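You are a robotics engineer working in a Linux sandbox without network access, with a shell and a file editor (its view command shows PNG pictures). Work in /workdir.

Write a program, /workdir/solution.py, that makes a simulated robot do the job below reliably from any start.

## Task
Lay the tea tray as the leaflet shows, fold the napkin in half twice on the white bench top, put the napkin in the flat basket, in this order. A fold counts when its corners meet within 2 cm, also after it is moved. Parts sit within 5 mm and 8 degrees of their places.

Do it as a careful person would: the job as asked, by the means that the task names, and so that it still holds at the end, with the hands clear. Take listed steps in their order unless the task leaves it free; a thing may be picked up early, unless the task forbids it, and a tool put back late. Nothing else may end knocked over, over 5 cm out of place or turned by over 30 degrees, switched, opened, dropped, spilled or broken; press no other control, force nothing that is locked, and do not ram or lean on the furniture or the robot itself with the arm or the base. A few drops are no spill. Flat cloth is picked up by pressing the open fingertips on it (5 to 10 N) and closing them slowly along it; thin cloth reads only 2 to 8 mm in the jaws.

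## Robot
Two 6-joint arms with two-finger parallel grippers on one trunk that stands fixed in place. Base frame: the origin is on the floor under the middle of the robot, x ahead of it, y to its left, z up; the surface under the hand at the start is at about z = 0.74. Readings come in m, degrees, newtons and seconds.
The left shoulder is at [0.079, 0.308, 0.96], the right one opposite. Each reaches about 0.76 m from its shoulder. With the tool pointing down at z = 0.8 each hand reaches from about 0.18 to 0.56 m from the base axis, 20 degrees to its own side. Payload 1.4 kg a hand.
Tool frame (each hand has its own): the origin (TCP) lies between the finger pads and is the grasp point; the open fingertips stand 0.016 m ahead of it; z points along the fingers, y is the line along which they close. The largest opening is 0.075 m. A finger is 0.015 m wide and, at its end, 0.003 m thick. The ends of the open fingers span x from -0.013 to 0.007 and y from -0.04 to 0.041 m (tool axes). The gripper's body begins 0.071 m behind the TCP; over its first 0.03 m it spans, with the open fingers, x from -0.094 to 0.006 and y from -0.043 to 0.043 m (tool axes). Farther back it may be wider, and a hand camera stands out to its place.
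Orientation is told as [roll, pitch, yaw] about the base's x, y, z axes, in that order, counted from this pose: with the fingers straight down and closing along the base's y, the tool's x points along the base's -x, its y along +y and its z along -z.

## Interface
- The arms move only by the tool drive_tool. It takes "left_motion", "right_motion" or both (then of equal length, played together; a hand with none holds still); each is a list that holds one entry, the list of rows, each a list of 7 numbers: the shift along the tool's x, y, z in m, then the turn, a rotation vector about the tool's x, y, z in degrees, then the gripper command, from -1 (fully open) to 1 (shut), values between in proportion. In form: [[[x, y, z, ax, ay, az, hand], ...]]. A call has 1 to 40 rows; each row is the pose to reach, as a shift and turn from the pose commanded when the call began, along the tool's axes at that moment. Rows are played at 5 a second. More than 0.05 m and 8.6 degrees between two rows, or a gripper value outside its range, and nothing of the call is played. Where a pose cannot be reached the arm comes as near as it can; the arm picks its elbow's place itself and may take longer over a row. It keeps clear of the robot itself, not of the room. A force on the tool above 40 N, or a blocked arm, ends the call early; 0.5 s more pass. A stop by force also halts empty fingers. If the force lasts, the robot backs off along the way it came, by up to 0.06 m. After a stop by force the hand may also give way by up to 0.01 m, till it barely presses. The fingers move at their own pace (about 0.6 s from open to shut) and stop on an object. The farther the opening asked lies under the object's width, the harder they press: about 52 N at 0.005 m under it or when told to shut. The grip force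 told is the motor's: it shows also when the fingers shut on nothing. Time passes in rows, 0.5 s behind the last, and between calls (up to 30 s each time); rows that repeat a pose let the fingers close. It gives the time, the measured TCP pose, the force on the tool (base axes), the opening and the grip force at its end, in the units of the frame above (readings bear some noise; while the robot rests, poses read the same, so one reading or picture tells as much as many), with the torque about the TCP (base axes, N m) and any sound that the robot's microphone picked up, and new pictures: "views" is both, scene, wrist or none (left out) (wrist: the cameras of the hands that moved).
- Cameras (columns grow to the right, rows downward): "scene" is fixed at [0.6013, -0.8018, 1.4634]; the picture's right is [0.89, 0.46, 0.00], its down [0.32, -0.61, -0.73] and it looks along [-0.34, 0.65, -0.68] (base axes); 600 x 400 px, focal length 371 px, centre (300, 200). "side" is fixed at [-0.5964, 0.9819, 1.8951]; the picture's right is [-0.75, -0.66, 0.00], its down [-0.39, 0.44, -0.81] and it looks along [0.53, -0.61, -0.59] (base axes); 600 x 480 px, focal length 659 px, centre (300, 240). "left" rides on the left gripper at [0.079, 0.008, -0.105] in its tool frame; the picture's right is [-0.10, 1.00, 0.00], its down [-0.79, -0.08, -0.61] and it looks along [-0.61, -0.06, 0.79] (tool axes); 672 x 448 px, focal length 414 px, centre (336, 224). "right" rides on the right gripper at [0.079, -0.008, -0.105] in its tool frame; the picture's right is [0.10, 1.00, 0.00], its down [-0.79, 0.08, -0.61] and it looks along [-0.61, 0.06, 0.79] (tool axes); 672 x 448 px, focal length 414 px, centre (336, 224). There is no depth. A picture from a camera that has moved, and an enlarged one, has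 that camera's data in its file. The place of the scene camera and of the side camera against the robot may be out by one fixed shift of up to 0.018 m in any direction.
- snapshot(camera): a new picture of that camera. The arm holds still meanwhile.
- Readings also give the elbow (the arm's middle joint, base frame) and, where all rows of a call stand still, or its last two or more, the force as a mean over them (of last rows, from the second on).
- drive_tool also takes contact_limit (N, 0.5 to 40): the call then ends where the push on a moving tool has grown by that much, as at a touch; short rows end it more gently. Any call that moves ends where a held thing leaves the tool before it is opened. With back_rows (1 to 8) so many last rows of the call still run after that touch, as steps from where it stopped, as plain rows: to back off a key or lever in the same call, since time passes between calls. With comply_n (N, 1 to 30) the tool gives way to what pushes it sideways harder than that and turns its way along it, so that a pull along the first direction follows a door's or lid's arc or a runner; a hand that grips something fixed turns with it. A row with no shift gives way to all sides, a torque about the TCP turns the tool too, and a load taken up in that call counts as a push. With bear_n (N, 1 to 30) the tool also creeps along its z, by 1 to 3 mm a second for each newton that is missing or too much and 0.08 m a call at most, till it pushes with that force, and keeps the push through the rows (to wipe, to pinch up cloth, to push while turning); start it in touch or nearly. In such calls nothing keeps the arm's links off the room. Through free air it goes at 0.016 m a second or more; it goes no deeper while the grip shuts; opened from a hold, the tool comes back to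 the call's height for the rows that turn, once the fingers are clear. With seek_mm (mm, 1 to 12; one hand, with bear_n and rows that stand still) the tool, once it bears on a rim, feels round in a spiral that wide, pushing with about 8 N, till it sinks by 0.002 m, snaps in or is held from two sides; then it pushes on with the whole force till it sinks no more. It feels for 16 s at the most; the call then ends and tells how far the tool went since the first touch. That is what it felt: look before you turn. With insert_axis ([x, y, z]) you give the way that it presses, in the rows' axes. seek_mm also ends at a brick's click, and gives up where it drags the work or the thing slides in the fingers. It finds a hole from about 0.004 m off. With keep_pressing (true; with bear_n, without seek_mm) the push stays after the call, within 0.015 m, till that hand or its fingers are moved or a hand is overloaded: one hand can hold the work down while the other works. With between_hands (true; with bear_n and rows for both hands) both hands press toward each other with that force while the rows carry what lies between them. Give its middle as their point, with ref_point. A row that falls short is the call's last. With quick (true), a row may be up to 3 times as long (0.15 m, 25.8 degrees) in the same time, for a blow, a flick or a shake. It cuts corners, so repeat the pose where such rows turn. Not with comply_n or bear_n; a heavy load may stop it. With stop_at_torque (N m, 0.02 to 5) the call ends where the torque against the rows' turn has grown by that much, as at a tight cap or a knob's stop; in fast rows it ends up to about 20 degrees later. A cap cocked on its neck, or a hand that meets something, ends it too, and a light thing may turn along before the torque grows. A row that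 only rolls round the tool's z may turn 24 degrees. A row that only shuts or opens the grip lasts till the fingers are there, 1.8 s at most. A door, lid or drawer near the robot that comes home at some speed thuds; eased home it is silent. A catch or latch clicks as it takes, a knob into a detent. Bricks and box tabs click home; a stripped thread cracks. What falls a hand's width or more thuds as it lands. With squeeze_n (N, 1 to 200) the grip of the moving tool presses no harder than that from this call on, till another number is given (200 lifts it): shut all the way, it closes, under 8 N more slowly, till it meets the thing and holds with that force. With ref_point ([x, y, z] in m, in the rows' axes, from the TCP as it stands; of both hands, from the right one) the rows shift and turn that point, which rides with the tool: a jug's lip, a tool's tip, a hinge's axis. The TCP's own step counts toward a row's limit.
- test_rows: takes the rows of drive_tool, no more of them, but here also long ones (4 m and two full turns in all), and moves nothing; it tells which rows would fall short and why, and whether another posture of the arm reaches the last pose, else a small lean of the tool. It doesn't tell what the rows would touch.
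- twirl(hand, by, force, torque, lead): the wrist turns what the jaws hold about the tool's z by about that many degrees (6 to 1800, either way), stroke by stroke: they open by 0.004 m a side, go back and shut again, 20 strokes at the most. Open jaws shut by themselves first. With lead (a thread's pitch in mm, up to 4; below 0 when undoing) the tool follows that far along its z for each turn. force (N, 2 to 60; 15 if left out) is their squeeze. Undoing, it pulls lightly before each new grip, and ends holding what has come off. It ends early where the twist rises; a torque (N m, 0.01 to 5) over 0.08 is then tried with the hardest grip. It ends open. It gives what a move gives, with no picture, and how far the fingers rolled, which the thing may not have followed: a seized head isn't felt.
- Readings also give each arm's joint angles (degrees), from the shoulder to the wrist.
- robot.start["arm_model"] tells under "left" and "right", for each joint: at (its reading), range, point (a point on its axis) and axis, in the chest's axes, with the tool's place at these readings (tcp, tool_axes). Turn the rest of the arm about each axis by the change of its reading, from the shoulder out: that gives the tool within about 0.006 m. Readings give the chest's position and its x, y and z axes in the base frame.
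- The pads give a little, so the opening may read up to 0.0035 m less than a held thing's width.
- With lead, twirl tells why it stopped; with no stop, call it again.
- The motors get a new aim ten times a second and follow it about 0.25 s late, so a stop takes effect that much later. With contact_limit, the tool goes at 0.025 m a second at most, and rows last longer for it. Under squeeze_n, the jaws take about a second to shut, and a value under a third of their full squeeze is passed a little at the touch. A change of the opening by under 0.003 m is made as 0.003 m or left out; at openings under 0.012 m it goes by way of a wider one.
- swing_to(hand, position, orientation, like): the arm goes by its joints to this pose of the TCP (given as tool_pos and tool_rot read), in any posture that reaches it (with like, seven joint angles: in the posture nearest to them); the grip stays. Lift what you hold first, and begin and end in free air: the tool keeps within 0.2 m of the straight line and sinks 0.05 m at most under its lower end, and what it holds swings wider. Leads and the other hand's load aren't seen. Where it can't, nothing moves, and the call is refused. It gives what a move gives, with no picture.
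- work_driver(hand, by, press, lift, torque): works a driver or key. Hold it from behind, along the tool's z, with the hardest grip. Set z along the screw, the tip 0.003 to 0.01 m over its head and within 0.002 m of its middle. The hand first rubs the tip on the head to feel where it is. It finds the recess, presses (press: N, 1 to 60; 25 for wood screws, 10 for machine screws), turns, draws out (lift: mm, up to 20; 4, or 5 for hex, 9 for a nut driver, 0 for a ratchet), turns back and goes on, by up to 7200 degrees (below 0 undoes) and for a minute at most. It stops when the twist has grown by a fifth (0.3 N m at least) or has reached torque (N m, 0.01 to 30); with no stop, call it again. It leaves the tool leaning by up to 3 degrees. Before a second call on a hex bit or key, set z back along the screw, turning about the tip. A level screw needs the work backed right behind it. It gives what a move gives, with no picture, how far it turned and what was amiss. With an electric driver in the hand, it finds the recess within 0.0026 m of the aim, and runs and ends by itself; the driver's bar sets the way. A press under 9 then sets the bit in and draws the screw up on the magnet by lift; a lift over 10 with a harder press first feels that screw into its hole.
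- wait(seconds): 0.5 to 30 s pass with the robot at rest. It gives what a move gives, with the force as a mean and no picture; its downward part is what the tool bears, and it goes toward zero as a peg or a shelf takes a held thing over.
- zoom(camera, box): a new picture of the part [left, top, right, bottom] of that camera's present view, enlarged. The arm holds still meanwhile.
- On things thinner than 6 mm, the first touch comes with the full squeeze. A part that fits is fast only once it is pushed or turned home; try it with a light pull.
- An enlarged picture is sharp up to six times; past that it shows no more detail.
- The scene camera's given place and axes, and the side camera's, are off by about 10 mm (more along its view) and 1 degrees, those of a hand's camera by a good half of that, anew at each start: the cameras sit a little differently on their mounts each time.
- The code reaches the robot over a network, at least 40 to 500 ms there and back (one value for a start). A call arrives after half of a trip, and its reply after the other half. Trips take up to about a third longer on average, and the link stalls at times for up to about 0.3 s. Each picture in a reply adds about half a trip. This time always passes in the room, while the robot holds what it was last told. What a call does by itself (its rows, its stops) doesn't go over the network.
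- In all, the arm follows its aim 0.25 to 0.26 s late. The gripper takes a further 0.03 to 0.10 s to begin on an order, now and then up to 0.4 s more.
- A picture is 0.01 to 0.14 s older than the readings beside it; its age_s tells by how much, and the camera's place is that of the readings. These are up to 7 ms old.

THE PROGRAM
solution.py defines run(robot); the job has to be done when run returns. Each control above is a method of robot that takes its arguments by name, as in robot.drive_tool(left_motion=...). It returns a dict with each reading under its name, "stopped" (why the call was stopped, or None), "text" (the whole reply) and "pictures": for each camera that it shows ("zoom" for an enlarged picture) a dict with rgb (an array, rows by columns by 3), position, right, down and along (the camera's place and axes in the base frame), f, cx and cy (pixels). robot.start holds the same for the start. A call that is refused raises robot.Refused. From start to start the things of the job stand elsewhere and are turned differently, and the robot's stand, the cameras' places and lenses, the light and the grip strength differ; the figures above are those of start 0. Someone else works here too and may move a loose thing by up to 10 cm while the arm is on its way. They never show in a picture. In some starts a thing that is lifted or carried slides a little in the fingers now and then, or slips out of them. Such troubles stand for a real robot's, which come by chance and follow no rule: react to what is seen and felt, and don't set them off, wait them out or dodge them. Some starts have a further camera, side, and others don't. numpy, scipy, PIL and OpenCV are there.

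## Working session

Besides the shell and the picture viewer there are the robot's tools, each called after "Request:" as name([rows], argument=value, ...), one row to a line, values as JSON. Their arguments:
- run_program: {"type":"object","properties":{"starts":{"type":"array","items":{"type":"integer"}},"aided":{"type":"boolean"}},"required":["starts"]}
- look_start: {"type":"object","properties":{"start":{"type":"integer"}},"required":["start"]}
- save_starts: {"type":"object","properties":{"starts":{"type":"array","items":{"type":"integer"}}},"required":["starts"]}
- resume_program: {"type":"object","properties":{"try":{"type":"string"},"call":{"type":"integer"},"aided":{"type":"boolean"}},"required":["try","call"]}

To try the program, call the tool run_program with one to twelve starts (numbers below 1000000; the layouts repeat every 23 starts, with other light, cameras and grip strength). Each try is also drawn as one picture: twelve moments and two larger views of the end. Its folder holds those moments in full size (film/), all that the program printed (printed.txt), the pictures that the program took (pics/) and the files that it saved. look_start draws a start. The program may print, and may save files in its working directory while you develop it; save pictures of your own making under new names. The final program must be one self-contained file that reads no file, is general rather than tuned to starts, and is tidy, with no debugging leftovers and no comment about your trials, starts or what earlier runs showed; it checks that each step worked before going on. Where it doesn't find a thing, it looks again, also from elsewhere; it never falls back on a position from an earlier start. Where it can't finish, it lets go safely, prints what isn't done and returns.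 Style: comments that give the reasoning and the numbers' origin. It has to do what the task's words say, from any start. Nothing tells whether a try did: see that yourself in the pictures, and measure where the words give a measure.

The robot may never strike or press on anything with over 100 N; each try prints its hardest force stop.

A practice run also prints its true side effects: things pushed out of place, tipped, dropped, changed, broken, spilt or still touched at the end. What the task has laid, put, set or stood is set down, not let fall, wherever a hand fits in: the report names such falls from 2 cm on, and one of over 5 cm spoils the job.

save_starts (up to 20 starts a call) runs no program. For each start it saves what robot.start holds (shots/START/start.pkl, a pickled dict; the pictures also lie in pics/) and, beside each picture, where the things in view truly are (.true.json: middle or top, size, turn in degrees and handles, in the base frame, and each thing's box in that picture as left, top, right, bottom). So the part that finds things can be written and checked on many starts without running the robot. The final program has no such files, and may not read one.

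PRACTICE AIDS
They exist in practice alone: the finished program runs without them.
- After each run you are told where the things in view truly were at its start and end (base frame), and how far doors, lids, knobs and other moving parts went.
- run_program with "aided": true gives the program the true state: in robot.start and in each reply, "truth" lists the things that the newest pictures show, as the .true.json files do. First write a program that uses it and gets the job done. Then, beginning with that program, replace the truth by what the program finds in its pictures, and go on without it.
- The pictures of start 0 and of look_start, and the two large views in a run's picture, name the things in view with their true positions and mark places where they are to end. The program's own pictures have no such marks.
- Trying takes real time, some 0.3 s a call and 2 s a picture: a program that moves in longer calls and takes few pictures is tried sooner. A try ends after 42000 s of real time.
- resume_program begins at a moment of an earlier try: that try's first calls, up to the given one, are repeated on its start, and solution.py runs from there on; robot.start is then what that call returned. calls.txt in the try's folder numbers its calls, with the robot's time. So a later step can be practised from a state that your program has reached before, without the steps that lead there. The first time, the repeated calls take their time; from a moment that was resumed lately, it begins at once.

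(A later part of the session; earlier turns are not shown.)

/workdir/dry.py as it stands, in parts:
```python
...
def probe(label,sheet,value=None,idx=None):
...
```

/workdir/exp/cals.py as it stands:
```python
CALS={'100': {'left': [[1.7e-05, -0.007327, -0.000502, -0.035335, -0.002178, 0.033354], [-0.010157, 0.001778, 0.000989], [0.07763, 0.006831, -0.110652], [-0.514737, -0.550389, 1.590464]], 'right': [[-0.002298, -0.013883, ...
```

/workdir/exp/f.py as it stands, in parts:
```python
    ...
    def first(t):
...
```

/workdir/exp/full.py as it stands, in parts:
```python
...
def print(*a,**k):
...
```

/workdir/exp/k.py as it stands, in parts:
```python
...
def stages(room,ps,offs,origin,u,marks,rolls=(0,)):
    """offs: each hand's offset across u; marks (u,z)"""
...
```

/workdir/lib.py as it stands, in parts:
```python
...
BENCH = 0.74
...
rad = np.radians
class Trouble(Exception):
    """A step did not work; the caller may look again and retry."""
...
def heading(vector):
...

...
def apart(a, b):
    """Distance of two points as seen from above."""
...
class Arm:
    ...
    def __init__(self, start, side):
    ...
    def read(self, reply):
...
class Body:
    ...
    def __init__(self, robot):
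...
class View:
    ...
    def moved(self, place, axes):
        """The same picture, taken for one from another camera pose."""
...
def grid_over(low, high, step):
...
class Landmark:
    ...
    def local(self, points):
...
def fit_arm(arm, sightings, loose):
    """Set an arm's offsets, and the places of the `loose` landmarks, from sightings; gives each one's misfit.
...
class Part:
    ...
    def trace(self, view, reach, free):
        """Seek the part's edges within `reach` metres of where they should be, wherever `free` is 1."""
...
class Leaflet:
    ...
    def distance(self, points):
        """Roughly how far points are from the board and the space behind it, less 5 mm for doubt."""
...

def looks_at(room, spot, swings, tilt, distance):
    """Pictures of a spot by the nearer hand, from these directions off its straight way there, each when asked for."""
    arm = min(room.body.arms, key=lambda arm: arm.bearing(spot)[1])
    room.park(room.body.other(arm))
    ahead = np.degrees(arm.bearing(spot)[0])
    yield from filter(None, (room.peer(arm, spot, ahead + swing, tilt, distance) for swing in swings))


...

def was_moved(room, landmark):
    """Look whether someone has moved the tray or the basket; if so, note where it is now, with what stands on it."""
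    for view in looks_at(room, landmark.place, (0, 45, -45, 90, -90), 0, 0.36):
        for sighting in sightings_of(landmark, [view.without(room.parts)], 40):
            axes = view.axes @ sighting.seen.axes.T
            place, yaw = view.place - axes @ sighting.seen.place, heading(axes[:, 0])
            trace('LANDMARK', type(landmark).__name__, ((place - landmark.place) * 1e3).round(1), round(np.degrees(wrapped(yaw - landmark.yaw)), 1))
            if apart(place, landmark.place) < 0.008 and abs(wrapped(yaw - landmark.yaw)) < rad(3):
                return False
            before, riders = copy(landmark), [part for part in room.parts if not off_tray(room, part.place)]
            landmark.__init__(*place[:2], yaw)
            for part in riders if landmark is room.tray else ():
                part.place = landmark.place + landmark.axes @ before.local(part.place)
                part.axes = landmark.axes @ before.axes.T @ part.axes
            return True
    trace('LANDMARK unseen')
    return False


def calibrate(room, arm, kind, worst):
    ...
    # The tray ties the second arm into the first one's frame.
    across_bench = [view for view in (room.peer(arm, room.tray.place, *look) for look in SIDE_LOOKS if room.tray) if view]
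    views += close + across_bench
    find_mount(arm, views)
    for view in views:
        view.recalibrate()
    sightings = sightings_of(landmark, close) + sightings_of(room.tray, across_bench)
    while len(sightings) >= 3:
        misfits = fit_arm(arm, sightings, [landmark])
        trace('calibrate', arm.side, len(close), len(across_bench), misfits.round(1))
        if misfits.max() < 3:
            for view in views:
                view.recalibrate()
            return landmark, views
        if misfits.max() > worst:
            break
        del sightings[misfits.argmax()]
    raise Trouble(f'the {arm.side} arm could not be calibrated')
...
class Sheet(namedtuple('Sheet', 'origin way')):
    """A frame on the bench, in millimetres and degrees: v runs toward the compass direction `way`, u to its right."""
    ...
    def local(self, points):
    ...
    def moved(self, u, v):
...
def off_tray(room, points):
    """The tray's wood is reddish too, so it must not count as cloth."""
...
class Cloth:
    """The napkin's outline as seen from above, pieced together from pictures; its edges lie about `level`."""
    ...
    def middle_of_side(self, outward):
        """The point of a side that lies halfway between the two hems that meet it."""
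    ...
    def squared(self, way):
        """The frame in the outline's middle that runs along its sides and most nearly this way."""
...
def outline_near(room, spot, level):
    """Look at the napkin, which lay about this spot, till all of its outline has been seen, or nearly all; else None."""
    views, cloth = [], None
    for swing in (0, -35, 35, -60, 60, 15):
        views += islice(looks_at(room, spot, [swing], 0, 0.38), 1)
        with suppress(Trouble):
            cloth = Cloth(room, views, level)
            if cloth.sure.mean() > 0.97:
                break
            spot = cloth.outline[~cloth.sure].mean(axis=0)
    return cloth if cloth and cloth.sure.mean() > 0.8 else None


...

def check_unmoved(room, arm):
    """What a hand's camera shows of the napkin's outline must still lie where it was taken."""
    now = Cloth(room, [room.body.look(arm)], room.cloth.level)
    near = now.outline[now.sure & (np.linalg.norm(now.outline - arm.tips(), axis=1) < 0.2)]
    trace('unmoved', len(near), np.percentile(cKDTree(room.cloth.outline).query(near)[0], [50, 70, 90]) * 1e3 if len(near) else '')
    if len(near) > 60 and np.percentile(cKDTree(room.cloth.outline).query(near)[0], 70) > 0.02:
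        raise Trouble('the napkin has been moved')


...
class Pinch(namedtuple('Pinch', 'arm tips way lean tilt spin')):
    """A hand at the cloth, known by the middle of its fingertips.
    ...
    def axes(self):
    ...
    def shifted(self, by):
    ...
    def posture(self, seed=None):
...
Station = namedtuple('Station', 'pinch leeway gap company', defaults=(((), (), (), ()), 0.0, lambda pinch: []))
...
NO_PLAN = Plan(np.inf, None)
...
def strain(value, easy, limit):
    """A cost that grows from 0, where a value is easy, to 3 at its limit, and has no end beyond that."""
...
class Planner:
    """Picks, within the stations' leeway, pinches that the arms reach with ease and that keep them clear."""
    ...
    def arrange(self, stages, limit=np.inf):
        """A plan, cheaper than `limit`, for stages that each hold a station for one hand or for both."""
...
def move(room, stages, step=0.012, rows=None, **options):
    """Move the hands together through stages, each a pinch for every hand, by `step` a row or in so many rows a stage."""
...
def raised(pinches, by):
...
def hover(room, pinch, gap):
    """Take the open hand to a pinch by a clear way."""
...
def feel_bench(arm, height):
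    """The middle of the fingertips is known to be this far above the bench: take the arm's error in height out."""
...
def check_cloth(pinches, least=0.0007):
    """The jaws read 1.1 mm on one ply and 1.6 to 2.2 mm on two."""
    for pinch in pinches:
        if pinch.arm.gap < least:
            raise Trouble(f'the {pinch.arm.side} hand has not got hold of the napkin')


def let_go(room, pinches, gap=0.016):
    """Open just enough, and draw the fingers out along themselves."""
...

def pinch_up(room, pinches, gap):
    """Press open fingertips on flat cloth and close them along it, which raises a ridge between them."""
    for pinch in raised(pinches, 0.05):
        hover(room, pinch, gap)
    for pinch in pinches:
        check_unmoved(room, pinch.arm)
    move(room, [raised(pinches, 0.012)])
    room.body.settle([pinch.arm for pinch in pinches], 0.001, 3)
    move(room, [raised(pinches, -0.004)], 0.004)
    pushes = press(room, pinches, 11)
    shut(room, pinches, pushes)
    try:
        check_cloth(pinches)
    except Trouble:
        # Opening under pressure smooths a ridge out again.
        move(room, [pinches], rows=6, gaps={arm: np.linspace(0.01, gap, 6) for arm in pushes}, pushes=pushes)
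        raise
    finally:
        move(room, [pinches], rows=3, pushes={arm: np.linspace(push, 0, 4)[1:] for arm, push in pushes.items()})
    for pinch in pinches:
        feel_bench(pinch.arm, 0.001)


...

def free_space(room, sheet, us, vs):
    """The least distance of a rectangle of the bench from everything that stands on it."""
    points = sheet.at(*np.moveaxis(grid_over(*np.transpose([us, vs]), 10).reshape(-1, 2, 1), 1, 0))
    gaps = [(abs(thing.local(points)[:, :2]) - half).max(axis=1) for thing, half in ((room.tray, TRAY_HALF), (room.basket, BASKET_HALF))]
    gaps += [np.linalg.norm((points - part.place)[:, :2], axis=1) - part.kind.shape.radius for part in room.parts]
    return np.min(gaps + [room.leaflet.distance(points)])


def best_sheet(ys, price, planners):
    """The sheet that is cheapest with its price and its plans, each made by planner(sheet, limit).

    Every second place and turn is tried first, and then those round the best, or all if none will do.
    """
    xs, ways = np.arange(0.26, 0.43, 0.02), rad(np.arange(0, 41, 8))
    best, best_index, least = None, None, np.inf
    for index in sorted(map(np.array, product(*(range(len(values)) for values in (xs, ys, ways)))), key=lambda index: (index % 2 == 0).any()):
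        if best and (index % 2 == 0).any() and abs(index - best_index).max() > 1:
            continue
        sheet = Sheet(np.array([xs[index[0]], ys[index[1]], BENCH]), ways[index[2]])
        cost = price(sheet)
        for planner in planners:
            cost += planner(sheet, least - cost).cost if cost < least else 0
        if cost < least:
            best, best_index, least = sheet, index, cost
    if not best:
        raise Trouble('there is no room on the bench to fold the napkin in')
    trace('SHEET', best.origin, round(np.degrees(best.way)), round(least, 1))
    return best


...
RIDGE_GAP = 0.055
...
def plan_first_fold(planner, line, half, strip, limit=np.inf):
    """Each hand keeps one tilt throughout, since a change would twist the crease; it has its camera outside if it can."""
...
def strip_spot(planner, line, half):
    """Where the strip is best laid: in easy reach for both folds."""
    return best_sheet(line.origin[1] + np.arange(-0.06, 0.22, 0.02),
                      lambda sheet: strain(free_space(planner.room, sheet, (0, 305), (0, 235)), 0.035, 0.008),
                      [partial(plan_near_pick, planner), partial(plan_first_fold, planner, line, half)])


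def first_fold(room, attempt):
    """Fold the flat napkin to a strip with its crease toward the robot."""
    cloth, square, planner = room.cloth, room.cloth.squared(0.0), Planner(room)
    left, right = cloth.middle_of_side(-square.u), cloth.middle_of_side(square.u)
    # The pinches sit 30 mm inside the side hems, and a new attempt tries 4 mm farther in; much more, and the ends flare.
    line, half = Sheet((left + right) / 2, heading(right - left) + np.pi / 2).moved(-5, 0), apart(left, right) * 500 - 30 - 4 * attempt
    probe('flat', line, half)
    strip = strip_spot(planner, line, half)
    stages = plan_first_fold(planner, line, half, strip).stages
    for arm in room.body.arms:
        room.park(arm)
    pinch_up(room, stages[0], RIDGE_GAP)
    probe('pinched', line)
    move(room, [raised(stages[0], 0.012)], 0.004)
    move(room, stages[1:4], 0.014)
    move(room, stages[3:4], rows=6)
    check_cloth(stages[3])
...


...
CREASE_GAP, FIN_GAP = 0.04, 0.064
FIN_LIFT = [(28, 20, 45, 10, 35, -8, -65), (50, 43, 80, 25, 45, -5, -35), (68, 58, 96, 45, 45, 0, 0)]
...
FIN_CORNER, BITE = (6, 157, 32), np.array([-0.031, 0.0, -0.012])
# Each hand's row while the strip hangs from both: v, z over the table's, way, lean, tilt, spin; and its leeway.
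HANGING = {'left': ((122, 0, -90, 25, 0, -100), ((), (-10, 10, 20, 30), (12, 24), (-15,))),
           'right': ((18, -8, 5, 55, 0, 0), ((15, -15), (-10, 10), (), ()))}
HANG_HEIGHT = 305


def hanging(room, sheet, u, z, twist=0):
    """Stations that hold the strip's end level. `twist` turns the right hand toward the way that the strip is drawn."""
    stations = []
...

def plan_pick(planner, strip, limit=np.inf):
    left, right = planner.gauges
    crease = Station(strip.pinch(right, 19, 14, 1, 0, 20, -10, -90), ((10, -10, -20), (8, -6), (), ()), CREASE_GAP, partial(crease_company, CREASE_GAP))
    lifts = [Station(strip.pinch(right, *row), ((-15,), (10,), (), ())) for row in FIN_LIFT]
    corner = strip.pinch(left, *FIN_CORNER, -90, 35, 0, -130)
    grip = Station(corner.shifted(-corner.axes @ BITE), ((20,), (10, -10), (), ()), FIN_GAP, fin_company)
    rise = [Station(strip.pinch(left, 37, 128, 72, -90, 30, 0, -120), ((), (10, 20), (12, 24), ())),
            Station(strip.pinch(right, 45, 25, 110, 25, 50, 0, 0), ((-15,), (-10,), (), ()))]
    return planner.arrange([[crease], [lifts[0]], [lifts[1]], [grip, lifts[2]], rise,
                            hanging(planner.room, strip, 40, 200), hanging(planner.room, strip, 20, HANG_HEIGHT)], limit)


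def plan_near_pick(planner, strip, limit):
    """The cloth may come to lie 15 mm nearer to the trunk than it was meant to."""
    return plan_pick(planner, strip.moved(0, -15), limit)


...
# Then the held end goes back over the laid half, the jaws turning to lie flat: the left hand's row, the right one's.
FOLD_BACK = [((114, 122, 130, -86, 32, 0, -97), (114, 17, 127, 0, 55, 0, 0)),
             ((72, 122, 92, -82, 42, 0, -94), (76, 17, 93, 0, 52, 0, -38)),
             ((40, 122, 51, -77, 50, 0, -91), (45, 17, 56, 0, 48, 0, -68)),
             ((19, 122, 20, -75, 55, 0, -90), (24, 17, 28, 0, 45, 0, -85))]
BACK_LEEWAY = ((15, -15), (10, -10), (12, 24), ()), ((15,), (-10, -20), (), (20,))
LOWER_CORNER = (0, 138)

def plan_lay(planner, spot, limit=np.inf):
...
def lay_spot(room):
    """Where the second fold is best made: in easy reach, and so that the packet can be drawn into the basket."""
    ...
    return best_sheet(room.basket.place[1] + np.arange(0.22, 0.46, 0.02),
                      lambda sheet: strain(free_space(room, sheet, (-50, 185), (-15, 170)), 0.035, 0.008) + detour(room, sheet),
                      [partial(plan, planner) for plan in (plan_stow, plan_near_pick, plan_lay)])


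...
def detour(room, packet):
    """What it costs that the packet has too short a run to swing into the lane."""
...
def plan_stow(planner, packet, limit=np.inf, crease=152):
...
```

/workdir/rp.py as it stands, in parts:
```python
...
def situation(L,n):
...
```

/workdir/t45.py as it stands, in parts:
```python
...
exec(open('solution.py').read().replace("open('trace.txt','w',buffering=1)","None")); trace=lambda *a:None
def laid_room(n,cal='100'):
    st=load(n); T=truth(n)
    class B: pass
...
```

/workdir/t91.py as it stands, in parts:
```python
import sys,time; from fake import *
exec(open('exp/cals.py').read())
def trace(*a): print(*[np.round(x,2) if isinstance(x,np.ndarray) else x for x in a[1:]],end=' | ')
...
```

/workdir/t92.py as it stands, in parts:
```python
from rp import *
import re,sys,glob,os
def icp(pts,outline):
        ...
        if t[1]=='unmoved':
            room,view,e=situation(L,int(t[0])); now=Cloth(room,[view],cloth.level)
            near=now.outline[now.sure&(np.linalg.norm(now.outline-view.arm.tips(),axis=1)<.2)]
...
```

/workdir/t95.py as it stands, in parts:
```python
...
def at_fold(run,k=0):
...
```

```bash
cd /workdir && cat > t97.py <<'E'
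from t95 import *
def why(planner,st,change=(0,0,0,0)):
    pinch=Pinch(*st.pinch[:2],*(np.array(st.pinch[2:])+rad(change))); out=[]
    for one in [pinch]+st.company(pinch):
        q=one.posture()
        if q is None: out.append('none'); continue
        out.append('e%d p%d c%d'%(np.degrees(q[2]),np.degrees(np.minimum(q-one.arm.low,one.arm.high-q).min()),1e3*planner.gauges[one.arm](q,st.gap)))
    return out
if __name__=='__main__':
  for run,ss in (('042_start228',((.34,.095,0),(.34,.085,8),(.38,.085,8),(.34,.07,16))),('042_start225',((.34,-.02,16),(.36,-.02,16),(.38,-.015,16),(.38,-.005,8)))):
    room=at_fold(run); planner=Planner(room); print(run); right=room.body.right
    for x,y,w in ss:
        strip=Sheet(np.array([x,y,BENCH]),rad(w))
        st=Station(strip.pinch(right, 19, 14, 1, 0, 20, -10, -90), (), CREASE_GAP, partial(crease_company, CREASE_GAP))
        for ch in ((0,0,0,0),(10,0,0,0),(20,0,0,0),(30,0,0,0),(-20,0,0,0),(0,8,0,0),(10,8,0,0),(0,0,10,0),(0,0,20,0),(0,0,-10,0),(10,8,10,0)):
            print(x,y,w,ch,why(planner,st,ch))
E
python3 t97.py
```

```text
042_start228
0.34 0.095 0 (0, 0, 0, 0) ['e51 p25 c-10', 'e50 p24 c-8', 'e56 p26 c-8', 'e53 p20 c10']
0.34 0.095 0 (10, 0, 0, 0) ['e63 p35 c-11', 'e63 p34 c-6', 'e68 p36 c-2', 'e66 p30 c18']
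0.34 0.095 0 (20, 0, 0, 0) ['e73 p44 c-6', 'e73 p43 c0', 'e79 p45 c-4', 'e77 p39 c31']
0.34 0.095 0 (30, 0, 0, 0) ['e82 p53 c-6', 'e82 p52 c-3', 'e88 p54 c-1', 'e86 p48 c32']
0.34 0.095 0 (-20, 0, 0, 0) ['none', 'none', 'none', 'none']
0.34 0.095 0 (0, 8, 0, 0) ['e59 p33 c-18', 'e59 p32 c-10', 'e63 p33 c-6', 'e61 p27 c7']
0.34 0.095 0 (10, 8, 0, 0) ['e72 p45 c-11', 'e72 p44 c-8', 'e76 p45 c-3', 'e75 p39 c18']
0.34 0.095 0 (0, 0, 10, 0) ['e73 p45 c-8', 'e73 p44 c-7', 'e76 p45 c-3', 'e74 p39 c23']
0.34 0.095 0 (0, 0, 20, 0) ['e89 p62 c-1', 'e88 p61 c4', 'e92 p62 c12', 'e90 p55 c34']
0.34 0.095 0 (0, 0, -10, 0) ['none', 'none', 'none', 'none']
0.34 0.095 0 (10, 8, 10, 0) ['e88 p62 c1', 'e88 p61 c1', 'e92 p62 c9', 'e90 p55 c32']
0.34 0.085 8 (0, 0, 0, 0) ['e64 p35 c-11', 'e64 p34 c-7', 'e69 p36 c0', 'e67 p30 c19']
0.34 0.085 8 (10, 0, 0, 0) ['e74 p44 c-4', 'e74 p43 c1', 'e79 p45 c0', 'e78 p39 c32']
0.34 0.085 8 (20, 0, 0, 0) ['e83 p52 c-5', 'e83 p51 c0', 'e89 p54 c0', 'e87 p47 c34']
0.34 0.085 8 (30, 0, 0, 0) ['e90 p50 c-6', 'e90 p50 c0', 'e96 p51 c5', 'e95 p51 c37']
0.34 0.085 8 (-20, 0, 0, 0) ['e36 p13 c-11', 'e36 p12 c-8', 'e40 p14 c-5', 'e37 p7 c8']
0.34 0.085 8 (0, 8, 0, 0) ['e73 p45 c-14', 'e73 p44 c-8', 'e77 p44 c2', 'e75 p38 c19']
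0.34 0.085 8 (10, 8, 0, 0) ['e83 p56 c-6', 'e83 p54 c2', 'e88 p56 c3', 'e87 p49 c34']
0.34 0.085 8 (0, 0, 10, 0) ['e81 p52 c-3', 'e81 p51 c-2', 'e85 p52 c11', 'e83 p46 c34']
0.34 0.085 8 (0, 0, 20, 0) ['e94 p66 c12', 'e94 p65 c15', 'e98 p67 c26', 'e96 p60 c48']
0.34 0.085 8 (0, 0, -10, 0) ['e37 p13 c-18', 'e37 p12 c-19', 'e46 p16 c-12', 'e44 p10 c4']
0.34 0.085 8 (10, 8, 10, 0) ['e96 p65 c7', 'e96 p65 c16', 'e100 p65 c17', 'e99 p63 c47']
0.38 0.085 8 (0, 0, 0, 0) ['e53 p31 c-11', 'e53 p31 c-7', 'e60 p33 c-5', 'e58 p27 c16']
0.38 0.085 8 (10, 0, 0, 0) ['e66 p41 c-11', 'e65 p41 c-6', 'e72 p43 c-2', 'e70 p37 c20']
0.38 0.085 8 (20, 0, 0, 0) ['e75 p50 c-3', 'e75 p49 c1', 'e82 p52 c7', 'e80 p46 c31']
0.38 0.085 8 (30, 0, 0, 0) ['e83 p46 c4', 'e83 p46 c9', 'e90 p46 c9', 'e89 p46 c43']
0.38 0.085 8 (-20, 0, 0, 0) ['none', 'none', 'none', 'none']
0.38 0.085 8 (0, 8, 0, 0) ['e65 p43 c-19', 'e65 p42 c-10', 'e70 p44 c-10', 'e68 p38 c12']
0.38 0.085 8 (10, 8, 0, 0) ['e77 p55 c-18', 'e77 p53 c-10', 'e82 p55 c-2', 'e81 p49 c17']
0.38 0.085 8 (0, 0, 10, 0) ['e72 p49 c-1', 'e72 p48 c0', 'e78 p50 c-3', 'e76 p44 c29']
0.38 0.085 8 (0, 0, 20, 0) ['e86 p63 c12', 'e86 p62 c16', 'e91 p64 c14', 'e89 p57 c43']
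0.38 0.085 8 (0, 0, -10, 0) ['none', 'none', 'e30 p8 c-19', 'e25 p3 c3']
0.38 0.085 8 (10, 8, 10, 0) ['e89 p62 c4', 'e89 p62 c6', 'e94 p64 c14', 'e93 p62 c35']
0.34 0.07 16 (0, 0, 0, 0) ['e77 p45 c-1', 'e77 p44 c4', 'e82 p46 c2', 'e80 p40 c35']
0.34 0.07 16 (10, 0, 0, 0) ['e85 p53 c-2', 'e85 p52 c2', 'e91 p54 c4', 'e89 p48 c40']
0.34 0.07 16 (20, 0, 0, 0) ['e93 p51 c-1', 'e93 p51 c3', 'e98 p52 c12', 'e97 p52 c43']
0.34 0.07 16 (30, 0, 0, 0) ['e99 p40 c5', 'e99 p40 c9', 'e105 p41 c24', 'e104 p41 c50']
0.34 0.07 16 (-20, 0, 0, 0) ['e56 p27 c-11', 'e56 p26 c-4', 'e60 p27 c-6', 'e58 p21 c14']
0.34 0.07 16 (0, 8, 0, 0) ['e86 p56 c-4', 'e85 p55 c4', 'e90 p56 c4', 'e88 p50 c36']
0.34 0.07 16 (10, 8, 0, 0) ['e95 p60 c-2', 'e94 p60 c5', 'e99 p59 c9', 'e98 p59 c44']
0.34 0.07 16 (0, 0, 10, 0) ['e90 p59 c17', 'e89 p57 c19', 'e94 p59 c19', 'e92 p53 c51']
0.34 0.07 16 (0, 0, 20, 0) ['e100 p63 c34', 'e100 p63 c36', 'e105 p65 c37', 'e103 p64 c65']
0.34 0.07 16 (0, 0, -10, 0) ['e60 p29 c-17', 'e59 p28 c-14', 'e66 p30 c-11', 'e64 p25 c18']
0.34 0.07 16 (10, 8, 10, 0) ['e104 p57 c16', 'e104 p57 c23', 'e109 p59 c28', 'e107 p59 c58']
042_start225
0.34 -0.02 16 (0, 0, 0, 0) ['e107 p64 c-2', 'e107 p64 c0', 'e111 p60 c5', 'e109 p57 c33']
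0.34 -0.02 16 (10, 0, 0, 0) ['e113 p55 c0', 'e113 p55 c6', 'e118 p54 c5', 'e116 p55 c41']
0.34 -0.02 16 (20, 0, 0, 0) ['e119 p44 c0', 'e119 p44 c5', 'e124 p46 c10', 'e122 p46 c44']
0.34 -0.02 16 (30, 0, 0, 0) ['e124 p33 c3', 'e124 p33 c8', 'e129 p34 c20', 'e128 p34 c45']
0.34 -0.02 16 (-20, 0, 0, 0) ['e94 p50 c-7', 'e94 p49 c-5', 'e96 p50 c-5', 'e94 p43 c15']
0.34 -0.02 16 (0, 8, 0, 0) ['e114 p57 c-2', 'e114 p58 c4', 'e118 p54 c7', 'e116 p55 c33']
0.34 -0.02 16 (10, 8, 0, 0) ['e121 p50 c0', 'e121 p51 c8', 'e125 p46 c9', 'e124 p48 c45']
0.34 -0.02 16 (0, 0, 10, 0) ['e116 p55 c12', 'e116 p55 c14', 'e120 p51 c21', 'e118 p53 c48']
0.34 -0.02 16 (0, 0, 20, 0) ['e124 p47 c29', 'e124 p48 c31', 'e128 p43 c38', 'e126 p46 c60']
0.34 -0.02 16 (0, 0, -10, 0) ['e96 p53 c-19', 'e96 p52 c-16', 'e100 p52 c-10', 'e99 p46 c15']
0.34 -0.02 16 (10, 8, 10, 0) ['e129 p43 c17', 'e128 p43 c24', 'e133 p39 c27', 'e131 p41 c46']
0.36 -0.02 16 (0, 0, 0, 0) ['e104 p63 c-6', 'e104 p63 c-3', 'e108 p63 c4', 'e107 p57 c27']
0.36 -0.02 16 (10, 0, 0, 0) ['e111 p52 c3', 'e110 p52 c9', 'e115 p54 c10', 'e113 p54 c39']
0.36 -0.02 16 (20, 0, 0, 0) ['e116 p42 c7', 'e116 p42 c11', 'e121 p43 c12', 'e120 p43 c47']
0.36 -0.02 16 (30, 0, 0, 0) ['e121 p31 c6', 'e121 p31 c11', 'e127 p31 c19', 'e125 p31 c50']
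0.36 -0.02 16 (-20, 0, 0, 0) ['e90 p50 c-7', 'e90 p49 c-5', 'e93 p49 c-5', 'e91 p43 c16']
0.36 -0.02 16 (0, 8, 0, 0) ['e112 p59 c-10', 'e111 p59 c-3', 'e115 p56 c7', 'e114 p58 c24']
0.36 -0.02 16 (10, 8, 0, 0) ['e119 p53 c1', 'e118 p53 c9', 'e123 p49 c12', 'e121 p50 c39']
0.36 -0.02 16 (0, 0, 10, 0) ['e113 p58 c9', 'e113 p58 c11', 'e117 p54 c18', 'e115 p56 c44']
0.36 -0.02 16 (0, 0, 20, 0) ['e121 p51 c26', 'e120 p51 c29', 'e125 p47 c36', 'e123 p49 c59']
0.36 -0.02 16 (0, 0, -10, 0) ['e93 p52 c-19', 'e93 p51 c-16', 'e98 p53 c-15', 'e96 p46 c8']
0.36 -0.02 16 (10, 8, 10, 0) ['e126 p46 c23', 'e125 p46 c28', 'e130 p41 c29', 'e128 p43 c57']
0.38 -0.015 16 (0, 0, 0, 0) ['e99 p61 c-6', 'e99 p61 c-1', 'e104 p63 c-3', 'e102 p56 c23']
0.38 -0.015 16 (10, 0, 0, 0) ['e106 p50 c-1', 'e106 p50 c3', 'e111 p52 c11', 'e109 p52 c32']
0.38 -0.015 16 (20, 0, 0, 0) ['e112 p40 c8', 'e112 p40 c14', 'e117 p41 c17', 'e115 p41 c45']
0.38 -0.015 16 (30, 0, 0, 0) ['e117 p29 c14', 'e117 p29 c17', 'e122 p29 c19', 'e121 p29 c50']
0.38 -0.015 16 (-20, 0, 0, 0) ['e85 p48 c-8', 'e84 p47 c-6', 'e88 p47 c-7', 'e86 p41 c20']
0.38 -0.015 16 (0, 8, 0, 0) ['e107 p59 c-15', 'e107 p59 c-6', 'e111 p59 c-3', 'e110 p59 c19']
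0.38 -0.015 16 (10, 8, 0, 0) ['e115 p51 c-2', 'e114 p51 c2', 'e119 p52 c11', 'e118 p52 c30']
0.38 -0.015 16 (0, 0, 10, 0) ['e108 p56 c8', 'e108 p56 c10', 'e113 p58 c11', 'e111 p58 c40']
0.38 -0.015 16 (0, 0, 20, 0) ['e116 p52 c25', 'e116 p52 c28', 'e120 p51 c30', 'e118 p53 c56']
0.38 -0.015 16 (0, 0, -10, 0) ['e88 p51 c-19', 'e88 p50 c-16', 'e93 p51 c-16', 'e92 p45 c7']
0.38 -0.015 16 (10, 8, 10, 0) ['e121 p46 c19', 'e121 p46 c21', 'e126 p46 c31', 'e124 p47 c49']
0.38 -0.005 8 (0, 0, 0, 0) ['e92 p56 c-10', 'e92 p55 c-9', 'e96 p56 c-5', 'e94 p49 c18']
0.38 -0.005 8 (10, 0, 0, 0) ['e99 p60 c-7', 'e99 p60 c-7', 'e104 p62 c-7', 'e102 p57 c22']
0.38 -0.005 8 (20, 0, 0, 0) ['e106 p49 c-3', 'e106 p49 c0', 'e111 p51 c9', 'e109 p51 c30']
0.38 -0.005 8 (30, 0, 0, 0) ['e112 p38 c5', 'e111 p38 c11', 'e117 p39 c12', 'e115 p39 c43']
0.38 -0.005 8 (-20, 0, 0, 0) ['e76 p40 c-11', 'e76 p39 c-7', 'e79 p40 c-9', 'e77 p33 c20']
0.38 -0.005 8 (0, 8, 0, 0) ['e99 p57 c-15', 'e99 p57 c-10', 'e103 p57 c-6', 'e101 p57 c13']
0.38 -0.005 8 (10, 8, 0, 0) ['e107 p59 c-16', 'e107 p59 c-8', 'e111 p59 c-4', 'e110 p59 c18']
0.38 -0.005 8 (0, 0, 10, 0) ['e103 p65 c-1', 'e103 p65 c1', 'e107 p64 c-3', 'e105 p61 c31']
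0.38 -0.005 8 (0, 0, 20, 0) ['e113 p59 c12', 'e112 p59 c17', 'e117 p55 c14', 'e114 p57 c44']
0.38 -0.005 8 (0, 0, -10, 0) ['e78 p41 c-20', 'e78 p40 c-16', 'e83 p42 c-17', 'e82 p36 c5']
0.38 -0.005 8 (10, 8, 10, 0) ['e116 p55 c2', 'e116 p55 c3', 'e120 p51 c8', 'e119 p53 c35']
```

```bash
cd /workdir && cp -r src old/src_043 && python3 - <<'E'
def sub(p,*pairs):
    s=open(p).read()
    for a,b in pairs:
        assert s.count(a)==1,(p,a,s.count(a))
        s=s.replace(a,b)
    open(p,'w').write(s)
sub('src/60_survey.py',
('''def looks_at(room, spot, swings, tilt, distance):
    """Pictures of a spot by the nearer hand, from these directions off its straight way there, each when asked for."""
    arm = min(''','''def looks_at(room, spot, swings, tilt, distance, arm=None):
    """Pictures of a spot by this hand or the nearer one, from these directions off its straight way there, as asked for."""
    arm = arm or min('''),
('''            before, riders = copy(landmark), [part for part in room.parts if not off_tray(room, part.place)]
            landmark.__init__(*place[:2], yaw)
            for part in riders if landmark is room.tray else ():
                part.place = landmark.place + landmark.axes @ before.local(part.place)
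                part.axes = landmark.axes @ before.axes.T @ part.axes
            return True
''','''            note_move(room, landmark, place, yaw)
            return True
'''),
('''def was_moved(room, landmark):
    """Look whether someone has moved the tray or the basket; if so, note where it is now, with what stands on it."""
''','''def note_move(room, landmark, place, yaw):
    """Note a new pose of the basket, or of the tray with what stands on it."""
    before, riders = copy(landmark), [part for part in room.parts if not off_tray(room, part.place)]
    landmark.__init__(*place[:2], yaw)
    for part in riders if landmark is room.tray else ():
        part.place = landmark.place + landmark.axes @ before.local(part.place)
        part.axes = landmark.axes @ before.axes.T @ part.axes


def was_moved(room, landmark):
    """Look whether someone has moved the tray or the basket; if so, note where it is now."""
'''),
('''        misfits = fit_arm(arm, sightings, [landmark])
''','''        # Across the bench the arm is stretched, and gives half as much again.
        misfits = fit_arm(arm, sightings, [landmark]) / [1 if one.landmark is landmark else 1.5 for one in sightings]
'''))
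sub('src/80_napkin.py',
('''    """Look at the napkin, which lay about this spot, till all of its outline has been seen, or nearly all; else None."""
    views, cloth = [], None
    for swing in (0, -35, 35, -60, 60, 15):
        views += islice(looks_at(room, spot, [swing], 0, 0.38), 1)
''','''    """Look at the napkin, which lay about this spot, till all of its outline has been seen, or nearly all; else None.

    The two arms' pictures disagree by some millimetres, so the right one, which grips the creases, looks first.
    """
    views, cloth = [], None
    for arm, swing in zip([room.body.right] * 4 + [None] * 3, (0, -35, 35, -60, 0, 60, -30)):
        views += islice(looks_at(room, spot, [swing], 0, 0.38, arm), 1)
'''),
('''def check_unmoved(room, arm):
    """What a hand's camera shows of the napkin's outline must still lie where it was taken."""
''','''def check_unmoved(room, arm):
    """What a hand's camera shows of the napkin's outline must lie about where it was taken; gives how far off it lies."""
'''),
('''    trace('unmoved', len(near), np.percentile(cKDTree(room.cloth.outline).query(near)[0], [50, 70, 90]) * 1e3 if len(near) else '')
    if len(near) > 60 and np.percentile(cKDTree(room.cloth.outline).query(near)[0], 70) > 0.02:
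        raise Trouble('the napkin has been moved')
''','''    if len(near) < 60:
        return np.zeros(3)
    taken, shifts = cKDTree(room.cloth.outline), np.insert(grid_over([-0.024] * 2, [0.025] * 2, 0.001).reshape(-1, 2), 2, 0, axis=1)
    # One straight hem tells nothing along itself, so of shifts that fit alike the least is taken.
    misfits = np.minimum(taken.query(near[::4] - shifts[:, None])[0], 0.008).mean(axis=1) + 0.02 * np.linalg.norm(shifts, axis=1)
    trace('unmoved', len(near), np.percentile(taken.query(near)[0], 70).round(3), shifts[misfits.argmin()] * 1e3, misfits.min().round(4))
    if np.percentile(taken.query(near)[0], 70) > 0.022:
        raise Trouble('the napkin has been moved')
    return shifts[misfits.argmin()]
'''))
sub('src/82_pinch.py',
('''def pinch_up(room, pinches, gap):
    """Press open fingertips on flat cloth and close them along it, which raises a ridge between them."""
    for pinch in raised(pinches, 0.05):
        hover(room, pinch, gap)
    for pinch in pinches:
        check_unmoved(room, pinch.arm)
''','''def tie_hands(room):
    """Both hands are over the napkin: shift the left arm's frame till both see it alike; gives how far off it lies.

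    Tied by the tray alone, the frames are up to 12 mm apart here, which is too much for cloth held in both hands.
    """
    left, right = (check_unmoved(room, arm) for arm in room.body.arms)
    room.body.left.shift = room.body.left.shift + right - left
    note_move(room, room.tray, room.tray.place + right - left, room.tray.yaw)
    return right


def pinch_up(room, pinches, gap):
    """Press open fingertips on flat cloth and close them along it, which raises a ridge between them; gives the pinches."""
    for pinch in raised(pinches, 0.05):
        hover(room, pinch, gap)
    off = tie_hands(room)
    pinches = [pinch.shifted(off) for pinch in pinches]
'''),
('''    for pinch in pinches:
        feel_bench(pinch.arm, 0.001)


def astride''','''    for pinch in pinches:
        feel_bench(pinch.arm, 0.001)
    return pinches


def astride'''))
sub('src/85_folds.py',
('''def free_space(room, sheet, us, vs):
    """The least distance of a rectangle of the bench from everything that stands on it."""
''','''def crowding(room, us, vs, sheet):
    """What it costs that a rectangle of the bench is near other things; at a pinch the cloth may brush a rim."""
'''),
("    return np.min(gaps + [room.leaflet.distance(points)])\n","    return 3 * strain(np.min(gaps + [room.leaflet.distance(points)]), 0.035, -0.01)\n"),
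('''        sheet = Sheet(np.array([xs[index[0]], ys[index[1]], BENCH]), ways[index[2]])
''','''        sheet = min((Sheet(np.array([xs[index[0]], ys[index[1]] + nudge, BENCH]), ways[index[2]]) for nudge in (0, -0.007, 0.007)), key=price)
'''),
('''    return best_sheet(line.origin[1] + np.arange(-0.06, 0.22, 0.02),
                      lambda sheet: strain(free_space(planner.room, sheet, (0, 305), (0, 235)), 0.035, 0.008),
''','''    return best_sheet(line.origin[1] + np.arange(-0.06, 0.22, 0.02), partial(crowding, planner.room, (0, 305), (0, 235)),
'''),
("lambda sheet: strain(free_space(room, sheet, (-50, 185), (-15, 170)), 0.035, 0.008) + detour","lambda sheet: crowding(room, (-50, 185), (-15, 170), sheet) + detour"),
('''    # The pinches sit 30 mm inside the side hems, and a new attempt tries 4 mm farther in; much more, and the ends flare.
    line, half = Sheet((left + right) / 2, heading(right - left) + np.pi / 2).moved(-5, 0), apart(left, right) * 500 - 30 - 4 * attempt
''','''    # The pinches sit 26 mm inside the side hems, and a new attempt tries 4 mm farther in; much more, and the ends flare.
    line, half = Sheet((left + right) / 2, heading(right - left) + np.pi / 2), apart(left, right) * 500 - 26 - 4 * attempt
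'''),
('''    pinch_up(room, stages[0], RIDGE_GAP)
    probe('pinched', line)
    move(room, [raised(stages[0], 0.012)], 0.004)
''','''    pinches = pinch_up(room, stages[0], RIDGE_GAP)
    probe('pinched', line)
    move(room, [raised(pinches, 0.012)], 0.004)
'''),
("((122, 0, -90, 25, 0, -100)","((130, 0, -90, 25, 0, -100)"),
('''def plan_pick(planner, strip, limit=np.inf):
    left, right = planner.gauges
    crease = Station(strip.pinch(right, 19, 14, 1, 0, 20, -10, -90), ((10, -10, -20), (8, -6), (), ()), CREASE_GAP, partial(crease_company, CREASE_GAP))
    lifts = [Station(strip.pinch(right, *row), ((-15,), (10,), (), ())) for row in FIN_LIFT]
    corner = strip.pinch(left, *FIN_CORNER, -90, 35, 0, -130)
    grip = Station(corner.shifted(-corner.axes @ BITE), ((20,), (10, -10), (), ()), FIN_GAP, fin_company)
    rise = [Station(strip.pinch(left, 37, 128, 72, -90, 30, 0, -120), ((), (10, 20), (12, 24), ())),
            Station(strip.pinch(right, 45, 25, 110, 25, 50, 0, 0), ((-15,), (-10,), (), ()))]
    return planner.arrange([[crease], [lifts[0]], [lifts[1]], [grip, lifts[2]], rise,
                            hanging(planner.room, strip, 40, 200), hanging(planner.room, strip, 20, HANG_HEIGHT)], limit)
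''','''def plan_pick(planner, strip, limit=np.inf):
    """The two grips are delicate, so they get their wider leeway only where the tea set leaves no other choice."""
    left, right = planner.gauges
    lifts = [Station(strip.pinch(right, *row), ((-15,), (10,), (), ())) for row in FIN_LIFT]
    corner = strip.pinch(left, *FIN_CORNER, -90, 35, 0, -130)
    rise = [Station(strip.pinch(left, 34, 136, 72, -90, 30, 0, -120), ((), (10, 20), (12, 24), ())),
            Station(strip.pinch(right, 45, 25, 110, 25, 50, 0, 0), ((-15,), (-10,), (), ()))]
    for price, crease_leeway, corner_leeway in PICK_LEEWAYS:
        crease = Station(strip.pinch(right, 19, 14, 1, 0, 20, -10, -90), crease_leeway, CREASE_GAP, partial(crease_company, CREASE_GAP))
        grip = Station(corner.shifted(-corner.axes @ BITE), corner_leeway, FIN_GAP, fin_company)
        plan = planner.arrange([[crease], [lifts[0]], [lifts[1]], [grip, lifts[2]], rise, hanging(planner.room, strip, 40, 200),
                                hanging(planner.room, strip, 20, HANG_HEIGHT)], limit - price)
        if plan.stages:
            return plan._replace(cost=plan.cost + price)
    return NO_PLAN
'''),
('''HANG_HEIGHT = 305
''','''HANG_HEIGHT = 305
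# Price, leeway of the grip on the crease, leeway of the grip on the corner.
PICK_LEEWAYS = [(0, ((10, -10, -20), (8, -6), (), ()), ((20,), (10, -10), (), ())),
                (5, ((10, 20), (8,), (10, 20, 30), ()), ((20, -20, 40), (10, -10, -20), (), ()))]
'''),
("((114, 122, 130,","((111, 130, 130,"),("((72, 122, 92,","((69, 130, 92,"),("((40, 122, 51,","((37, 130, 51,"),("((19, 122, 20,","((16, 130, 20,"),
("LOWER_CORNER = (0, 138)","LOWER_CORNER = (-3, 146)"))
E
cat src/*.py > lib.py; cat > t98.py <<'E'
from t95 import *
lib.trace=lambda *a: print(*a[1:],end=' | ') if a[0] in('SHEET',) else None
for run in sys.argv[1:]:
    room=at_fold(run); cloth=room.cloth; square=cloth.squared(0.); planner=Planner(room); t0=time.time(); print(run,end=' ')
    left, right = cloth.middle_of_side(-square.u), cloth.middle_of_side(square.u)
    line, half = Sheet((left + right) / 2, heading(right - left) + np.pi / 2), apart(left, right) * 500 - 26
    strip=strip_spot(planner,line,half); print('crowd %.1f f1 %.1f %ds'%(crowding(room,(0,305),(0,235),strip),plan_first_fold(planner,line,half,strip).cost,time.time()-t0))
    for d in ((0,0),(-12,0),(0,-15),(-12,-15),(-12,12)):
        p=plan_pick(planner,strip.moved(*d)); print('   ',d,round(p.cost,1),p.stages and [np.degrees(np.array(x[2:])-[strip.way,0,0,0]).round().astype(int).tolist() for x in (p.stages[0][0],p.stages[3][0])])
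    t0=time.time(); spot=lay_spot(room); print('lay %.1f stow %.1f %ds'%(plan_lay(planner,spot).cost,plan_stow(planner,spot).cost,time.time()-t0))
E
python3 t98.py 042_start228 & python3 t98.py 042_start225 > /tmp/o2; wait; cat /tmp/o2
```

```text
042_start228 [0.28  0.045 0.74 ] 24 33.1 | crowd 7.3 f1 16.8 21s
    (0, 0) 11.4 [[0, 20, -10, -90], [-70, 25, 0, -130]]
    (-12, 0) 13.4 [[0, 14, -10, -90], [-70, 25, 0, -130]]
    (0, -15) 9.0 [[-20, 20, -10, -90], [-90, 25, 0, -130]]
    (-12, -15) 8.6 [[-20, 20, -10, -90], [-90, 25, 0, -130]]
    (-12, 12) 12.0 [[0, 20, -10, -90], [-70, 25, 0, -130]]
[ 0.3   -0.051  0.74 ] 40 12.9 | lay 6.2 stow 3.5 11s
042_start225 [ 0.34  -0.033  0.74 ] 16 34.1 | crowd 2.7 f1 25.1 37s
    (0, 0) 5.9 [[0, 20, -10, -90], [-90, 25, 0, -130]]
    (-12, 0) 11.9 [[0, 20, 0, -90], [-90, 25, 0, -130]]
    (0, -15) 6.3 [[0, 20, -10, -90], [-90, 25, 0, -130]]
    (-12, -15) 15.1 [[0, 20, 0, -90], [-90, 15, 0, -130]]
    (-12, 12) 8.8 [[10, 20, -10, -90], [-90, 25, 0, -130]]
[ 0.34 -0.11  0.74] 24 15.9 | lay 12.4 stow 0.5 15s
```

```bash
cd /workdir && cat > sub.py <<'E'
def sub(p,*pairs):
    s=open(p).read()
    for a,b in pairs:
        assert s.count(a)==1,(p,a,s.count(a))
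        s=s.replace(a,b)
    open(p,'w').write(s)
E
python3 - <<'E'
from sub import sub
sub('src/85_folds.py',
("    return 3 * strain(np.min(gaps + [room.leaflet.distance(points)]), 0.035, -0.01)\n",
"""    gap = np.min(gaps + [room.leaflet.distance(points)])
    return strain(max(gap, 0.008), 0.035, 0.008) + 1000 * max(0, 0.008 - gap) if gap > -0.01 else np.inf
"""),
("is near other things; at a pinch the cloth may brush a rim.","is near other things; as a last resort the cloth may brush a rim."))
E
cat src/*.py > lib.py; python3 t98.py 042_start228; cat > t71.py <<'E'
# planner over laid rooms
import sys,time; from fake import *
exec(open('exp/cals.py').read())
def trace(*a): print(*[np.round(x,3) if isinstance(x,np.ndarray) else x for x in a[1:]],end=' | ')
import lib; lib.trace=trace; lib.probe=lambda *a:None
src=open('t45.py').read(); exec(src[src.index('def laid_room'):src.index('if __name__')])
BY={int(k)%23:k for k in CALS}
for n in map(int,sys.argv[1].split(',')):
    room,C=laid_room(n,BY.get(n,'100')); t0=time.time(); print(n,end=' '); planner=Planner(room)
    left,right=(C[0]+C[3])/2,(C[1]+C[2])/2; line,half=Sheet((left+right)/2,heading(right-left)+np.pi/2),126
    try:
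        strip=strip_spot(planner,line,half); print('crowd %.1f pick %.1f %.1f f1 %.1f'%(crowding(room,(0,305),(0,235),strip),plan_pick(planner,strip).cost,plan_pick(planner,strip.moved(-12,-5)).cost,plan_first_fold(planner,line,half,strip).cost),'%ds'%(time.time()-t0),end=' ')
    except Trouble as e: print('NO STRIP',end=' ')
    t0=time.time()
    try:
        spot=lay_spot(room); print('lay %.1f stow %.1f detour %.1f'%(plan_lay(planner,spot).cost,plan_stow(planner,spot).cost,detour(room,spot)),'%ds'%(time.time()-t0),end='')
    except Trouble as e: print('NO SPOT',end='')
    print(flush=True)
E
(timeout 550 python3 t71.py 0,2,4,6,8,9,10,12,14,16,20 > /tmp/o1 &  timeout 550 python3 t71.py 1,3,5,7,11,13,15,17,19,22 > /tmp/o2; wait); cat /tmp/o1 /tmp/o2
```

```text
042_start228 [0.32  0.099 0.74 ] 0 38.4 | crowd 1.2 f1 15.3 26s
    (0, 0) 21.6 [[0, 20, 20, -90], [-90, 15, 0, -130]]
    (-12, 0) 23.7 [[0, 20, 20, -90], [-90, 15, 0, -130]]
    (0, -15) 21.9 [[0, 20, 10, -90], [-110, 25, 0, -130]]
    (-12, -15) 25.4 [[0, 20, 20, -90], [-110, 15, 0, -130]]
    (-12, 12) 23.9 [[0, 20, 20, -90], [-90, 15, 0, -130]]
[ 0.3   -0.051  0.74 ] 40 12.8 | lay 6.2 stow 3.5 10s
Still running in the background as job /tmp/bash_jobs.1000/6e84eff627e5 (pid 15307).
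```

```bash
cat /tmp/o1 /tmp/o2
```

```text
0 [0.3   0.012 0.74 ] 8 19.1 | crowd 0.0 pick 3.0 2.6 f1 17.3 60s [ 0.32  -0.057  0.74 ] 32 11.0 | lay 8.5 stow 1.5 detour 0.0 21s
2 [0.3  0.14 0.74] 8 17.4 | crowd 1.0 pick 4.1 6.3 f1 13.0 29s [0.32  0.025 0.74 ] 32 1.4 | lay 0.8 stow 0.5 detour 0.0 9s
4 [0.3   0.042 0.74 ] 8 17.1 | crowd 0.0 pick 2.7 4.9 f1 15.0 39s [ 0.32  -0.057  0.74 ] 32 9.5 | lay 5.5 stow 3.4 detour 0.0 16s
6 [0.3   0.211 0.74 ] 16 27.6 | crowd 0.0 pick 11.6 12.1 f1 19.4 31s [0.32  0.064 0.74 ] 32 2.2 | lay 0.0 stow 0.8 detour 0.2 7s
8 [0.3   0.089 0.74 ] 8 12.1 | crowd 0.8 pick 2.0 2.0 f1 9.1 38s [0.32  0.018 0.74 ] 32 3.3 | lay 0.0 stow 3.3 detour 0.0 12s
9 [ 0.32  -0.041  0.74 ] 16 30.9 | crowd 1.9 pick 4.4 7.6 f1 23.9 44s [ 0.32  -0.115  0.74 ] 24 21.8 | lay 18.1 stow 0.6 detour 0.0 23s
10 [0.28  0.109 0.74 ] 8 13.3 | crowd 0.6 pick 1.5 2.0 f1 8.9 30s [0.32  0.031 0.74 ] 24 1.8 | lay 0.1 stow 1.7 detour 0.0 8s
12 [ 0.3   -0.002  0.74 ] 24 20.2 | crowd 0.0 pick 5.7 12.6 f1 13.7 45s [ 0.32  -0.073  0.74 ] 32 9.2 | lay 5.0 stow 3.0 detour 0.0 19s
14 [0.3   0.082 0.74 ] 8 21.0 | crowd 1.6 pick 8.5 10.8 f1 10.9 24s [ 0.34  -0.029  0.74 ] 32 5.7 | lay 4.9 stow 0.5 detour 0.0 12s
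16 [0.32  0.012 0.74 ] 24 15.7 | crowd 0.0 pick 0.5 0.7 f1 15.3 44s [ 0.32  -0.028  0.74 ] 32 6.6 | lay 2.5 stow 3.5 detour 0.0 11s
1 [0.3   0.052 0.74 ] 8 14.2 | crowd 0.0 pick 2.4 2.5 f1 12.1 37s [ 0.32 -0.    0.74] 32 3.4 | lay 2.8 stow 0.5 detour 0.0 16s
3 [0.3   0.072 0.74 ] 8 14.6 | crowd 0.0 pick 2.3 3.3 f1 12.2 34s [0.32  0.003 0.74 ] 32 2.9 | lay 2.2 stow 0.5 detour 0.0 12s
5 [0.3   0.002 0.74 ] 32 25.1 | crowd 0.7 pick 12.6 14.4 f1 17.8 35s [ 0.32  -0.057  0.74 ] 32 7.0 | lay 5.5 stow 0.6 detour 0.3 12s
7 [ 0.3  -0.02  0.74] 24 16.8 | crowd 0.0 pick 1.7 2.2 f1 13.8 58s [ 0.32  -0.047  0.74 ] 32 8.0 | lay 5.2 stow 2.4 detour 0.0 19s
11 [0.32  0.029 0.74 ] 24 15.5 | crowd 0.2 pick 0.7 0.3 f1 15.2 42s [0.32  0.011 0.74 ] 32 7.0 | lay 0.9 stow 6.1 detour 0.0 15s
13 [0.3   0.115 0.74 ] 8 15.7 | crowd 1.3 pick 2.3 2.3 f1 11.9 41s [0.32  0.004 0.74 ] 32 2.8 | lay 0.1 stow 2.7 detour 0.0 11s
15 [0.36  0.074 0.74 ] 24 32.2 | crowd 2.9 pick 2.2 1.8 f1 27.7 36s [0.32  0.064 0.74 ] 32 6.6 | lay 5.2 stow 0.5 detour 0.0 11s
17 [ 0.3   -0.038  0.74 ] 8 23.1 | crowd 0.1 pick 5.2 6.1 f1 19.1 28s [ 0.32  -0.107  0.74 ] 24 15.8 | lay 12.7 stow 0.7 detour 0.0 18s
19 [0.3   0.066 0.74 ] 8 17.5 | crowd 2.8 pick 3.6 4.7 f1 11.1 26s [ 0.32  -0.036  0.74 ] 32 4.0 | lay 3.4 stow 0.5 detour 0.0 11s
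22 [ 0.3   -0.016  0.74 ] 24 18.7 | crowd 0.0 pick 3.5 4.6 f1 13.7 43s [ 0.32  -0.045  0.74 ] 24 10.5 | lay 7.2 stow 1.3 detour 0.0 14s
```

```bash
cd /workdir && python3 - <<'E'
s=open('t92.py').read()
s=s.replace("room,view,e=situation(L,int(t[0])); now=Cloth(room,[view],cloth.level)","room,view,e=situation(L,int(t[0])); room.cloth=cloth; room.body.look=lambda a:view; lib.trace=lambda *a:print(k,who,view.arm.side,*a[1:]); t0=time.time(); k==1 and check_unmoved(room,view.arm); continue")
s=s.replace("import re,sys","import time,re,sys")
open('t99.py','w').write(s)
E
time python3 t99.py 042_start207 042_start209 042_start210 042_start211 042_start212 042_start225 043_start10{0,1,2,3,4,6,7,9} 043_start21 | grep -v ==
```

```text
1 rrrr left 312 0.006 [-7. -6.  0.] 0.0021
1 rrrr right 399 0.002 [1. 1. 0.] 0.001
1 llll left 410 0.004 [-5.  0.  0.] 0.0011
1 llll right 404 0.014 [ 0. 15.  0.] 0.0012
1 rrrl left 371 0.006 [-4. -6.  0.] 0.0016
1 rrrl right 470 0.003 [-3.  1.  0.] 0.0008
1 rrrr left 400 0.008 [-8. -7.  0.] 0.0023
1 rrrr right 399 0.005 [-6.  2.  0.] 0.0013
1 rrrr left 383 0.007 [-5. -7.  0.] 0.0015
1 rrrr right 461 0.002 [-2.  1.  0.] 0.0012
1 rrrl left 389 0.006 [-4. -7.  0.] 0.0016
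1 rrrl right 456 0.002 [0. 1. 0.] 0.001
1 rrr left 381 0.009 [-7. -9.  0.] 0.0015
1 rrr right 323 0.002 [ 0. -1.  0.] 0.0011
1 rrr left 356 0.006 [-6. -6.  0.] 0.0017
1 rrr right 224 0.002 [-1. -1.  0.] 0.0011
1 lrl left 366 0.006 [-7. -3.  0.] 0.0017
1 lrl right 408 0.01 [-6. 10.  0.] 0.003
1 rrr left 366 0.011 [ -8. -11.   0.] 0.0012
1 rrr right 233 0.003 [-2. -3.  0.] 0.0012
1 rrr left 365 0.01 [ -5. -10.   0.] 0.001
1 rrr right 386 0.003 [1. 3. 0.] 0.0005
1 rrr left 181 0.004 [-4. -1.  0.] 0.0015
1 rrr right 407 0.003 [-2.  3.  0.] 0.0009
1 lll left 245 0.005 [-5. -3.  0.] 0.0012
1 lll right 410 0.01 [-5.  9.  0.] 0.003
1 rrr left 351 0.005 [-4. -5.  0.] 0.0014
1 rrr right 350 0.002 [ 3. -1.  0.] 0.0009
1 rrr left 440 0.006 [-5. -5.  0.] 0.0029
1 rrr right 439 0.004 [-5.  1.  0.] 0.0005
real	1m2.302s
user	0m54.082s
sys	0m5.112s
```

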